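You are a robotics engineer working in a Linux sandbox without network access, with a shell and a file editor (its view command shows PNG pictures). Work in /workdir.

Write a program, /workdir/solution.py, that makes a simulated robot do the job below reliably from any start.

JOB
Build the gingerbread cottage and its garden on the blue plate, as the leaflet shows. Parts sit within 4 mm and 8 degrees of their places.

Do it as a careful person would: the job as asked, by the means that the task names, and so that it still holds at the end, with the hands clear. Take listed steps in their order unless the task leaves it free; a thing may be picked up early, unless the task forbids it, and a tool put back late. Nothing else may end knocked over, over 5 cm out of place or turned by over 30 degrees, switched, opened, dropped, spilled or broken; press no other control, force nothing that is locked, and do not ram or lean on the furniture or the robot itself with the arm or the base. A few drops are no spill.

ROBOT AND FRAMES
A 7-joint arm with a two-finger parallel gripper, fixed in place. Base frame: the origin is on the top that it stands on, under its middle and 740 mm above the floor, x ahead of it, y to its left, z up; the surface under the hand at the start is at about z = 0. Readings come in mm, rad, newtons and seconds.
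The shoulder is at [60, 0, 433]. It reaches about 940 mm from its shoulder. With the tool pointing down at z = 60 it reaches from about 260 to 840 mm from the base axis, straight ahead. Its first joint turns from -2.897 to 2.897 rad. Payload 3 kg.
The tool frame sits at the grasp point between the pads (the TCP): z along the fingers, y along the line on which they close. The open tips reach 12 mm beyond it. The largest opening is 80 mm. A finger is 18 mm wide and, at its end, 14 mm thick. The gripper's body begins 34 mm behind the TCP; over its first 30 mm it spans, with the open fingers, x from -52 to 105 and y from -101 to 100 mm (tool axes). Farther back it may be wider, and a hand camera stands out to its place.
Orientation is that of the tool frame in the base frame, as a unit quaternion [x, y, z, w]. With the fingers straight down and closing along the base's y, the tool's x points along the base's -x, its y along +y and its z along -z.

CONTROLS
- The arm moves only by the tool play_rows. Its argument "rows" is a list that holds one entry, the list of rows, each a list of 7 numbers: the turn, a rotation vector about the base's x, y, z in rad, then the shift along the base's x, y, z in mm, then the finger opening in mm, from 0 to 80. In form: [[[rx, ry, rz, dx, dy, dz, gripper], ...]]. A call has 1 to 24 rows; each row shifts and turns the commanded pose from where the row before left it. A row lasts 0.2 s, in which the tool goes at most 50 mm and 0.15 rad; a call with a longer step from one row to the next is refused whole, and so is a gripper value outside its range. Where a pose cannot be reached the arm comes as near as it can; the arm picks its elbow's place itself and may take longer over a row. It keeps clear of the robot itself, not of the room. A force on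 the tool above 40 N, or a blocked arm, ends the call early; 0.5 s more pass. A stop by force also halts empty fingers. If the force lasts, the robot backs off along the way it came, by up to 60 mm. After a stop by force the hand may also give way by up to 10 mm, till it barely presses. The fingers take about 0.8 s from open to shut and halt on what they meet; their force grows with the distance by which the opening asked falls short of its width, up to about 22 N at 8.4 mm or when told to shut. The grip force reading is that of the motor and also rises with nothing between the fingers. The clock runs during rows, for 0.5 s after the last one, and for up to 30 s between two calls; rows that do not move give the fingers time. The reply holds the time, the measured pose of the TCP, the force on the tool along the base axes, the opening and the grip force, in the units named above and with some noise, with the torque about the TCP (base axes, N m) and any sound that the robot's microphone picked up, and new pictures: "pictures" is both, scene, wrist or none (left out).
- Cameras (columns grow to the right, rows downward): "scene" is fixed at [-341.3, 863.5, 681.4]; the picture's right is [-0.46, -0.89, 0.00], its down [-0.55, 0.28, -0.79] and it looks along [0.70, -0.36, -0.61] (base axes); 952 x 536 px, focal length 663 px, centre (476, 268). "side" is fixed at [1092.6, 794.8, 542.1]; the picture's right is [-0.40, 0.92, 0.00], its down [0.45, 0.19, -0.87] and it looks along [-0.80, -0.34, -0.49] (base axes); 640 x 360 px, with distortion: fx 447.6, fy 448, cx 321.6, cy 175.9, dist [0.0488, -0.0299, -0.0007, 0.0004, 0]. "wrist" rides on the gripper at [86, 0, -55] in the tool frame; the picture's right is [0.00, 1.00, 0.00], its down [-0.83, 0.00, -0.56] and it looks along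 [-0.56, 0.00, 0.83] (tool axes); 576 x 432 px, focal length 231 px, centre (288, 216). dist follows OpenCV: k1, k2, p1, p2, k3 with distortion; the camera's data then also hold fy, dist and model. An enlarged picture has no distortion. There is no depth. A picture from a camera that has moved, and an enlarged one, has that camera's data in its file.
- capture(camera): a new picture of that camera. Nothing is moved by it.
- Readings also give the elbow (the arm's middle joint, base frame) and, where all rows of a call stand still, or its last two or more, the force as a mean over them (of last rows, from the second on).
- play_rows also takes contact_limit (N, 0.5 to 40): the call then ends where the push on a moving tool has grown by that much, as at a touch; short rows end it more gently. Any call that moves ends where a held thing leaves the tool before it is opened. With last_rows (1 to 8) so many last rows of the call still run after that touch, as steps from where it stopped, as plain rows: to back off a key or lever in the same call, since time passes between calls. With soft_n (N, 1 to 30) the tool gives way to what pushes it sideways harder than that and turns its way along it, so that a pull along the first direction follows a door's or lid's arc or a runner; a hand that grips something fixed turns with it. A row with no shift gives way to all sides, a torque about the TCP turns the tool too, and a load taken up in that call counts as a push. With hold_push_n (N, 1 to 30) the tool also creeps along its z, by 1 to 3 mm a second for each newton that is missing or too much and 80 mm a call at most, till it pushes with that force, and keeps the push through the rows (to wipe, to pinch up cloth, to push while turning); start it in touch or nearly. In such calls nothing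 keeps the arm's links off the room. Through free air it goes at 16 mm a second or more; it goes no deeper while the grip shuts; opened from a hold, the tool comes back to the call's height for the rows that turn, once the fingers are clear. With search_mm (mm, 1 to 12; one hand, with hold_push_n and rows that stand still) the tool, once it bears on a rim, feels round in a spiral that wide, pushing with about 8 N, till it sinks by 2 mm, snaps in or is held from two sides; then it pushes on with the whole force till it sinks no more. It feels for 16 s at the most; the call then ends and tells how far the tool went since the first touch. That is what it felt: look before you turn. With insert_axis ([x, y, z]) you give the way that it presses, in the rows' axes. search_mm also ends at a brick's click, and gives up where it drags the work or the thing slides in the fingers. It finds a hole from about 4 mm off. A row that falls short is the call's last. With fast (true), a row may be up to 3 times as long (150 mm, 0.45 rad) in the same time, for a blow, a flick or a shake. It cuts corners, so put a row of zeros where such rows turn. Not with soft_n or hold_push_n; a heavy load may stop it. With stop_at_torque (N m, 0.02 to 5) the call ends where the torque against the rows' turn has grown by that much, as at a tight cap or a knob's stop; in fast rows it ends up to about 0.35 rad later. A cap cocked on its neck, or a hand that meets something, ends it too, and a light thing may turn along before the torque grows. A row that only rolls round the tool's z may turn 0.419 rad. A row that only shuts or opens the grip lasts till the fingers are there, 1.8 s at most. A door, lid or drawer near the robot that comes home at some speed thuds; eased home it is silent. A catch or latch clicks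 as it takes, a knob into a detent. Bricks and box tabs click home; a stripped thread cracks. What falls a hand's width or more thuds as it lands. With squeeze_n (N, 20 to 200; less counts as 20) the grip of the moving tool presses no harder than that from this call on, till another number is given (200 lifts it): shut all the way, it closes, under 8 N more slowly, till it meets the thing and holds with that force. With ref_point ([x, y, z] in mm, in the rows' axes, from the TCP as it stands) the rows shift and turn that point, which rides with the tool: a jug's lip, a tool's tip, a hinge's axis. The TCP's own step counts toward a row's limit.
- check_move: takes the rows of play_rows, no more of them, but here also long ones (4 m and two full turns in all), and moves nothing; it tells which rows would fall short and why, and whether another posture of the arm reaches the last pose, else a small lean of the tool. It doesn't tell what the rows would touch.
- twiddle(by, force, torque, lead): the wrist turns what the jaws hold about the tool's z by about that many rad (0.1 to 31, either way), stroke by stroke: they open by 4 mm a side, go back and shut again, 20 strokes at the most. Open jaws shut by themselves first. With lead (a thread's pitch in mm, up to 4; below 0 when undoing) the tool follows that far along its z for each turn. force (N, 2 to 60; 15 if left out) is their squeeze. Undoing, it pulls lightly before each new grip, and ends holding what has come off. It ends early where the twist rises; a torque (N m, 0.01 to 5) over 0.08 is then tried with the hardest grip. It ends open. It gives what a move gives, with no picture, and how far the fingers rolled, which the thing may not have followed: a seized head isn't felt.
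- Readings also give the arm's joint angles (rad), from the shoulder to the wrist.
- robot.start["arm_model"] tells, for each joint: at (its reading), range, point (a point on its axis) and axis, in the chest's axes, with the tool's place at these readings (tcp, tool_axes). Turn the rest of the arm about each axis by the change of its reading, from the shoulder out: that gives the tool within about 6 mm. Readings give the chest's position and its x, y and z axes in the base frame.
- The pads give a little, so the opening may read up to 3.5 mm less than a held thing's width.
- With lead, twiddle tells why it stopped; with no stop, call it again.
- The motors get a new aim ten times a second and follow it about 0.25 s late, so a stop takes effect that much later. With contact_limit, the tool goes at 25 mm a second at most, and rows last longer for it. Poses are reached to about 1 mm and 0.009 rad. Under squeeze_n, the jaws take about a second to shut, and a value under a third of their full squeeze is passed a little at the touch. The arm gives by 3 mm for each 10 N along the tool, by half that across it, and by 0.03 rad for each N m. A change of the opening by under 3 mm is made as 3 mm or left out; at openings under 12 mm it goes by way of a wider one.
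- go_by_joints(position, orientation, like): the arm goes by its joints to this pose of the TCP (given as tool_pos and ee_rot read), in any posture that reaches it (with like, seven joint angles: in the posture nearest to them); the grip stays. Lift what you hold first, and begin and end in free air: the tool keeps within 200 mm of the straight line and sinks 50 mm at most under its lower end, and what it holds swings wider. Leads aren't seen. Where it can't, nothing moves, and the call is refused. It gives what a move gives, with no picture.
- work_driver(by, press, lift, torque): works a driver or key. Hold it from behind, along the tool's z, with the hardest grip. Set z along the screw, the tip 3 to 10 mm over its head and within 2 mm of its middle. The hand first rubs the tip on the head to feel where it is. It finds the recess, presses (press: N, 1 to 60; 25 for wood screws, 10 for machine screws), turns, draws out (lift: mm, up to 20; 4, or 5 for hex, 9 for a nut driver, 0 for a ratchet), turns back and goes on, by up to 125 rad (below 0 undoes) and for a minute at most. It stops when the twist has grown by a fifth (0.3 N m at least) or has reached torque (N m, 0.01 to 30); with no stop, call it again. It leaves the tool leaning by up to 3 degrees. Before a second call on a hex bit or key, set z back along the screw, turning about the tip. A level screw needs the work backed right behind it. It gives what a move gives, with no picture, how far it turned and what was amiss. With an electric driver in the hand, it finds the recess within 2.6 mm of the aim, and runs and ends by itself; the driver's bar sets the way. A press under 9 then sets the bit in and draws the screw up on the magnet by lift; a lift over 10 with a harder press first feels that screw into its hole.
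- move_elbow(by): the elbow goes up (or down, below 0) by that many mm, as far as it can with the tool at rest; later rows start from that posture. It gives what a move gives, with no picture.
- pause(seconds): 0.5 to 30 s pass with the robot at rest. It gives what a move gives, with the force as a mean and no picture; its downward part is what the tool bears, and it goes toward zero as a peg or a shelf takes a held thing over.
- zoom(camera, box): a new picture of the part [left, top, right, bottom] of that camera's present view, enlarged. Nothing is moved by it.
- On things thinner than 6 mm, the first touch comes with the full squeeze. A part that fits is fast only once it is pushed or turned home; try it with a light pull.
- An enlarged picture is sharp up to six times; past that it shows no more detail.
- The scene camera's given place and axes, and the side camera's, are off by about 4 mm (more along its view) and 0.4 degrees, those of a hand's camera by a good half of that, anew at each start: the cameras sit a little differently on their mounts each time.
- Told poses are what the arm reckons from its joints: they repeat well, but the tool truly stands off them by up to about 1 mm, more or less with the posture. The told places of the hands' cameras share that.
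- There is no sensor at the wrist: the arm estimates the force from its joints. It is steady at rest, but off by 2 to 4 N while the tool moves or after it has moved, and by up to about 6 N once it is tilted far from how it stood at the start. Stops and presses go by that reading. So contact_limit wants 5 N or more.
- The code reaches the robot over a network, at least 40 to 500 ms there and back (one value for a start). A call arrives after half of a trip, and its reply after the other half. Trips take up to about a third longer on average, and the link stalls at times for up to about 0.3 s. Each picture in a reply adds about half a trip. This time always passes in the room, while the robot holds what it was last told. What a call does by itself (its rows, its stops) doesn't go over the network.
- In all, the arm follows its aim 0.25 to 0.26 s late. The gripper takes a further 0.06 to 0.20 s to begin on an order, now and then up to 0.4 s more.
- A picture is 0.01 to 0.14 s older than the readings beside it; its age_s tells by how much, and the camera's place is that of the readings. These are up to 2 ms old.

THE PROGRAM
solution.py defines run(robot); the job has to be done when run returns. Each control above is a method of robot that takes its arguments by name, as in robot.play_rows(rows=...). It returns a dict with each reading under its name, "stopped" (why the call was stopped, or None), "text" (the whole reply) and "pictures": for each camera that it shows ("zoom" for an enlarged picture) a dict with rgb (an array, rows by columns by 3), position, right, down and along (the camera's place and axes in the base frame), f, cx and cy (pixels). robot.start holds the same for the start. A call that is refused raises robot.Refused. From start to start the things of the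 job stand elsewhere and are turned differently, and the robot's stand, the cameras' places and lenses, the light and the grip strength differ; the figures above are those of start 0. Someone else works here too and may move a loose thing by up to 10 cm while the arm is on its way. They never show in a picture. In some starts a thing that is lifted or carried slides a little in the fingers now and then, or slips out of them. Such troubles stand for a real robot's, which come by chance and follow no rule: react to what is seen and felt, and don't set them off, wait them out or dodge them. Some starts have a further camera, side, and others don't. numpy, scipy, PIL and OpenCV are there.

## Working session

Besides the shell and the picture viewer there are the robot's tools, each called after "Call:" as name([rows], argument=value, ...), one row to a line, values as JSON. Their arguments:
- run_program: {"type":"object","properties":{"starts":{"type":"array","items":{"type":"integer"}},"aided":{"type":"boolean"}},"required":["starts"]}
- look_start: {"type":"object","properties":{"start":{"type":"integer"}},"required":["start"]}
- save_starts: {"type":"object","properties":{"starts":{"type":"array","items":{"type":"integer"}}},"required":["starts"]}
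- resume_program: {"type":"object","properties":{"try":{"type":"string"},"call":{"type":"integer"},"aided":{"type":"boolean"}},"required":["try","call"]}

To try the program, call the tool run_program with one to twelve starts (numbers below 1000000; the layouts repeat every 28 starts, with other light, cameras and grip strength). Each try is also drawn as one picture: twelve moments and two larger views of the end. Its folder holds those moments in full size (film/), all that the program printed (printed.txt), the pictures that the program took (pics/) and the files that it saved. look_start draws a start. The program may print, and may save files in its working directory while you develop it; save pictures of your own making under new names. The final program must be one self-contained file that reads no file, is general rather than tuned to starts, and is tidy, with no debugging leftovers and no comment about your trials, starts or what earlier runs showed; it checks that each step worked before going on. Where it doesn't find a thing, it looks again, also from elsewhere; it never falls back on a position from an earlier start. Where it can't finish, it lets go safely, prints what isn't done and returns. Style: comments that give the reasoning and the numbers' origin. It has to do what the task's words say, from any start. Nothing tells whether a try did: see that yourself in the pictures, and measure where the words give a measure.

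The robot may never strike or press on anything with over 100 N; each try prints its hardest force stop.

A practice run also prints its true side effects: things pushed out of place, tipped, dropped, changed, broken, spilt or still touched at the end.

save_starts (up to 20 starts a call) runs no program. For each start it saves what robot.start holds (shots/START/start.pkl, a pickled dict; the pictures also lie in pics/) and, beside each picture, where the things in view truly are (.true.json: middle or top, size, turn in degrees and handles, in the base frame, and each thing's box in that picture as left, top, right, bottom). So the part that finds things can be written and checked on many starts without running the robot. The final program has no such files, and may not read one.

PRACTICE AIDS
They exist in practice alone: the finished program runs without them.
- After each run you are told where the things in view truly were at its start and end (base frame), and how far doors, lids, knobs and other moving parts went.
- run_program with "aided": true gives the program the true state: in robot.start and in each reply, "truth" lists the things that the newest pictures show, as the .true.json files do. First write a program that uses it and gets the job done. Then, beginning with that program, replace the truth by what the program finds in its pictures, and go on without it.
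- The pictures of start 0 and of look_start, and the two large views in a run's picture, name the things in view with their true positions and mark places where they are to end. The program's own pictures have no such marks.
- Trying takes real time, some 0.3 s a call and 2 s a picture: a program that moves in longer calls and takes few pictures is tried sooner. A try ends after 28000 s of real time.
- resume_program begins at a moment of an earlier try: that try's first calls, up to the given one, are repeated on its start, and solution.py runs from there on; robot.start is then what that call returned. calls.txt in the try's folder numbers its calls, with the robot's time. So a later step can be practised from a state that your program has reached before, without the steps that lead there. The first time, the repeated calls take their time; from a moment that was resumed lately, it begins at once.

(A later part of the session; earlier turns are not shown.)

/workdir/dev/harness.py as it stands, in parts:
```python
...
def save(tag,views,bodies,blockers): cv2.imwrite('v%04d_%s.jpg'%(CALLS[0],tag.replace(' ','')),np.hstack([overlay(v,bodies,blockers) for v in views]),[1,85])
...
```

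View /tmp/s130.png

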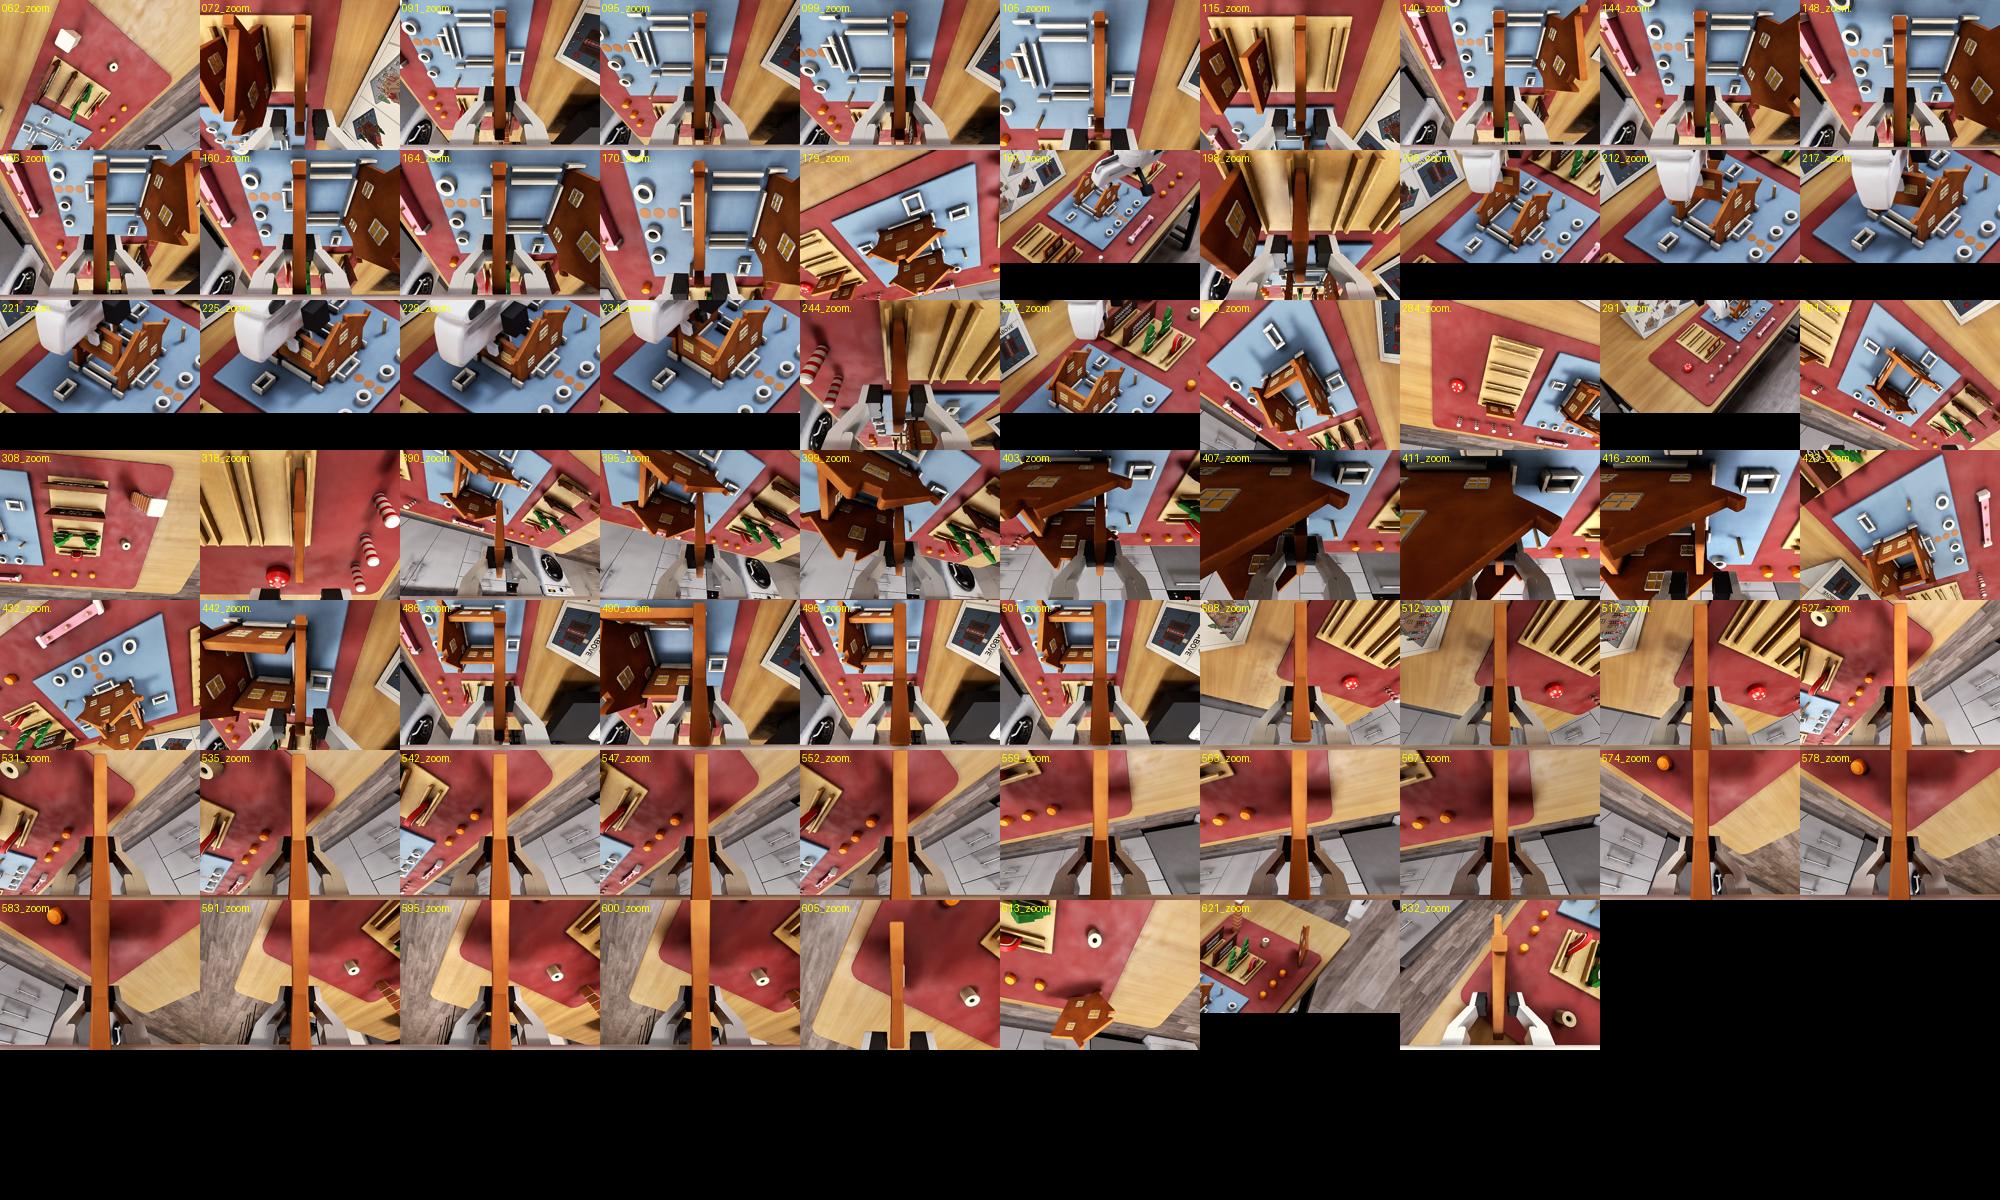

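```bash
cd /workdir; python3 -c "
from PIL import Image, ImageDraw
import glob
d='runs/061_start130'
fs=sorted(glob.glob(f'{d}/pics/*.png'), key=lambda f:int(f.split('/')[-1].split('_')[0]))
fs=[f for f in fs if 416<=int(f.split('/')[-1].split('_')[0])<=444]
print(fs)
W=Image.new('RGB',(4*480,3*360))
for k,f in enumerate(fs[-12:]):
    im=Image.open(f).convert('RGB'); im.thumbnail((480,360))
    ImageDraw.Draw(im).text((2,2),f.split('/')[-1][:9],fill=(255,255,0))
    W.paste(im,(480*(k%4),360*(k//4)))
W.save('/tmp/s130b.png')
"; grep -n "open(\|np.load\|truth\|imwrite\|\.save(" solution.py | head
```

```text
['runs/061_start130/pics/416_zoom.png', 'runs/061_start130/pics/417_zoom.png', 'runs/061_start130/pics/418_zoom.png', 'runs/061_start130/pics/423_zoom.png', 'runs/061_start130/pics/426_zoom.png', 'runs/061_start130/pics/429_zoom.png', 'runs/061_start130/pics/432_zoom.png', 'runs/061_start130/pics/433_zoom.png', 'runs/061_start130/pics/440_zoom.png', 'runs/061_start130/pics/442_zoom.png', 'runs/061_start130/pics/444_zoom.png']
```

View /tmp/s130b.png

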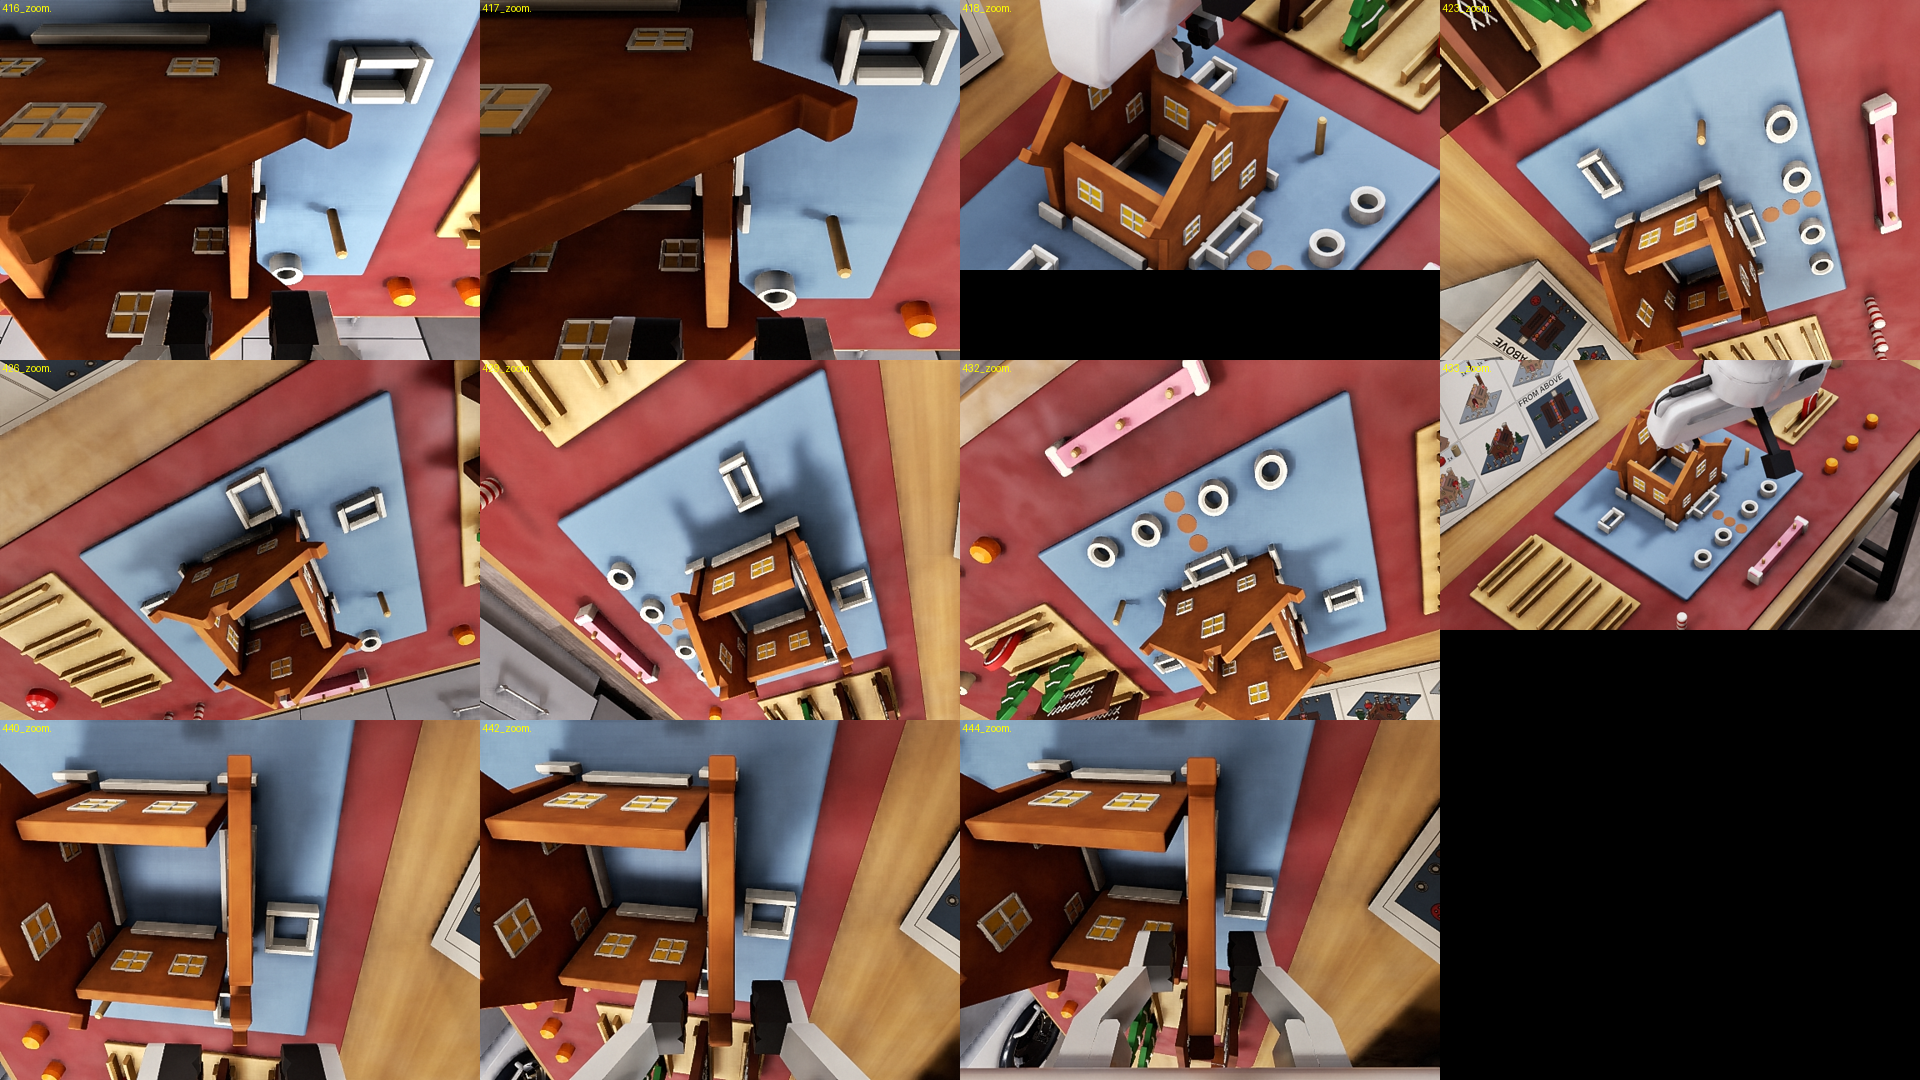

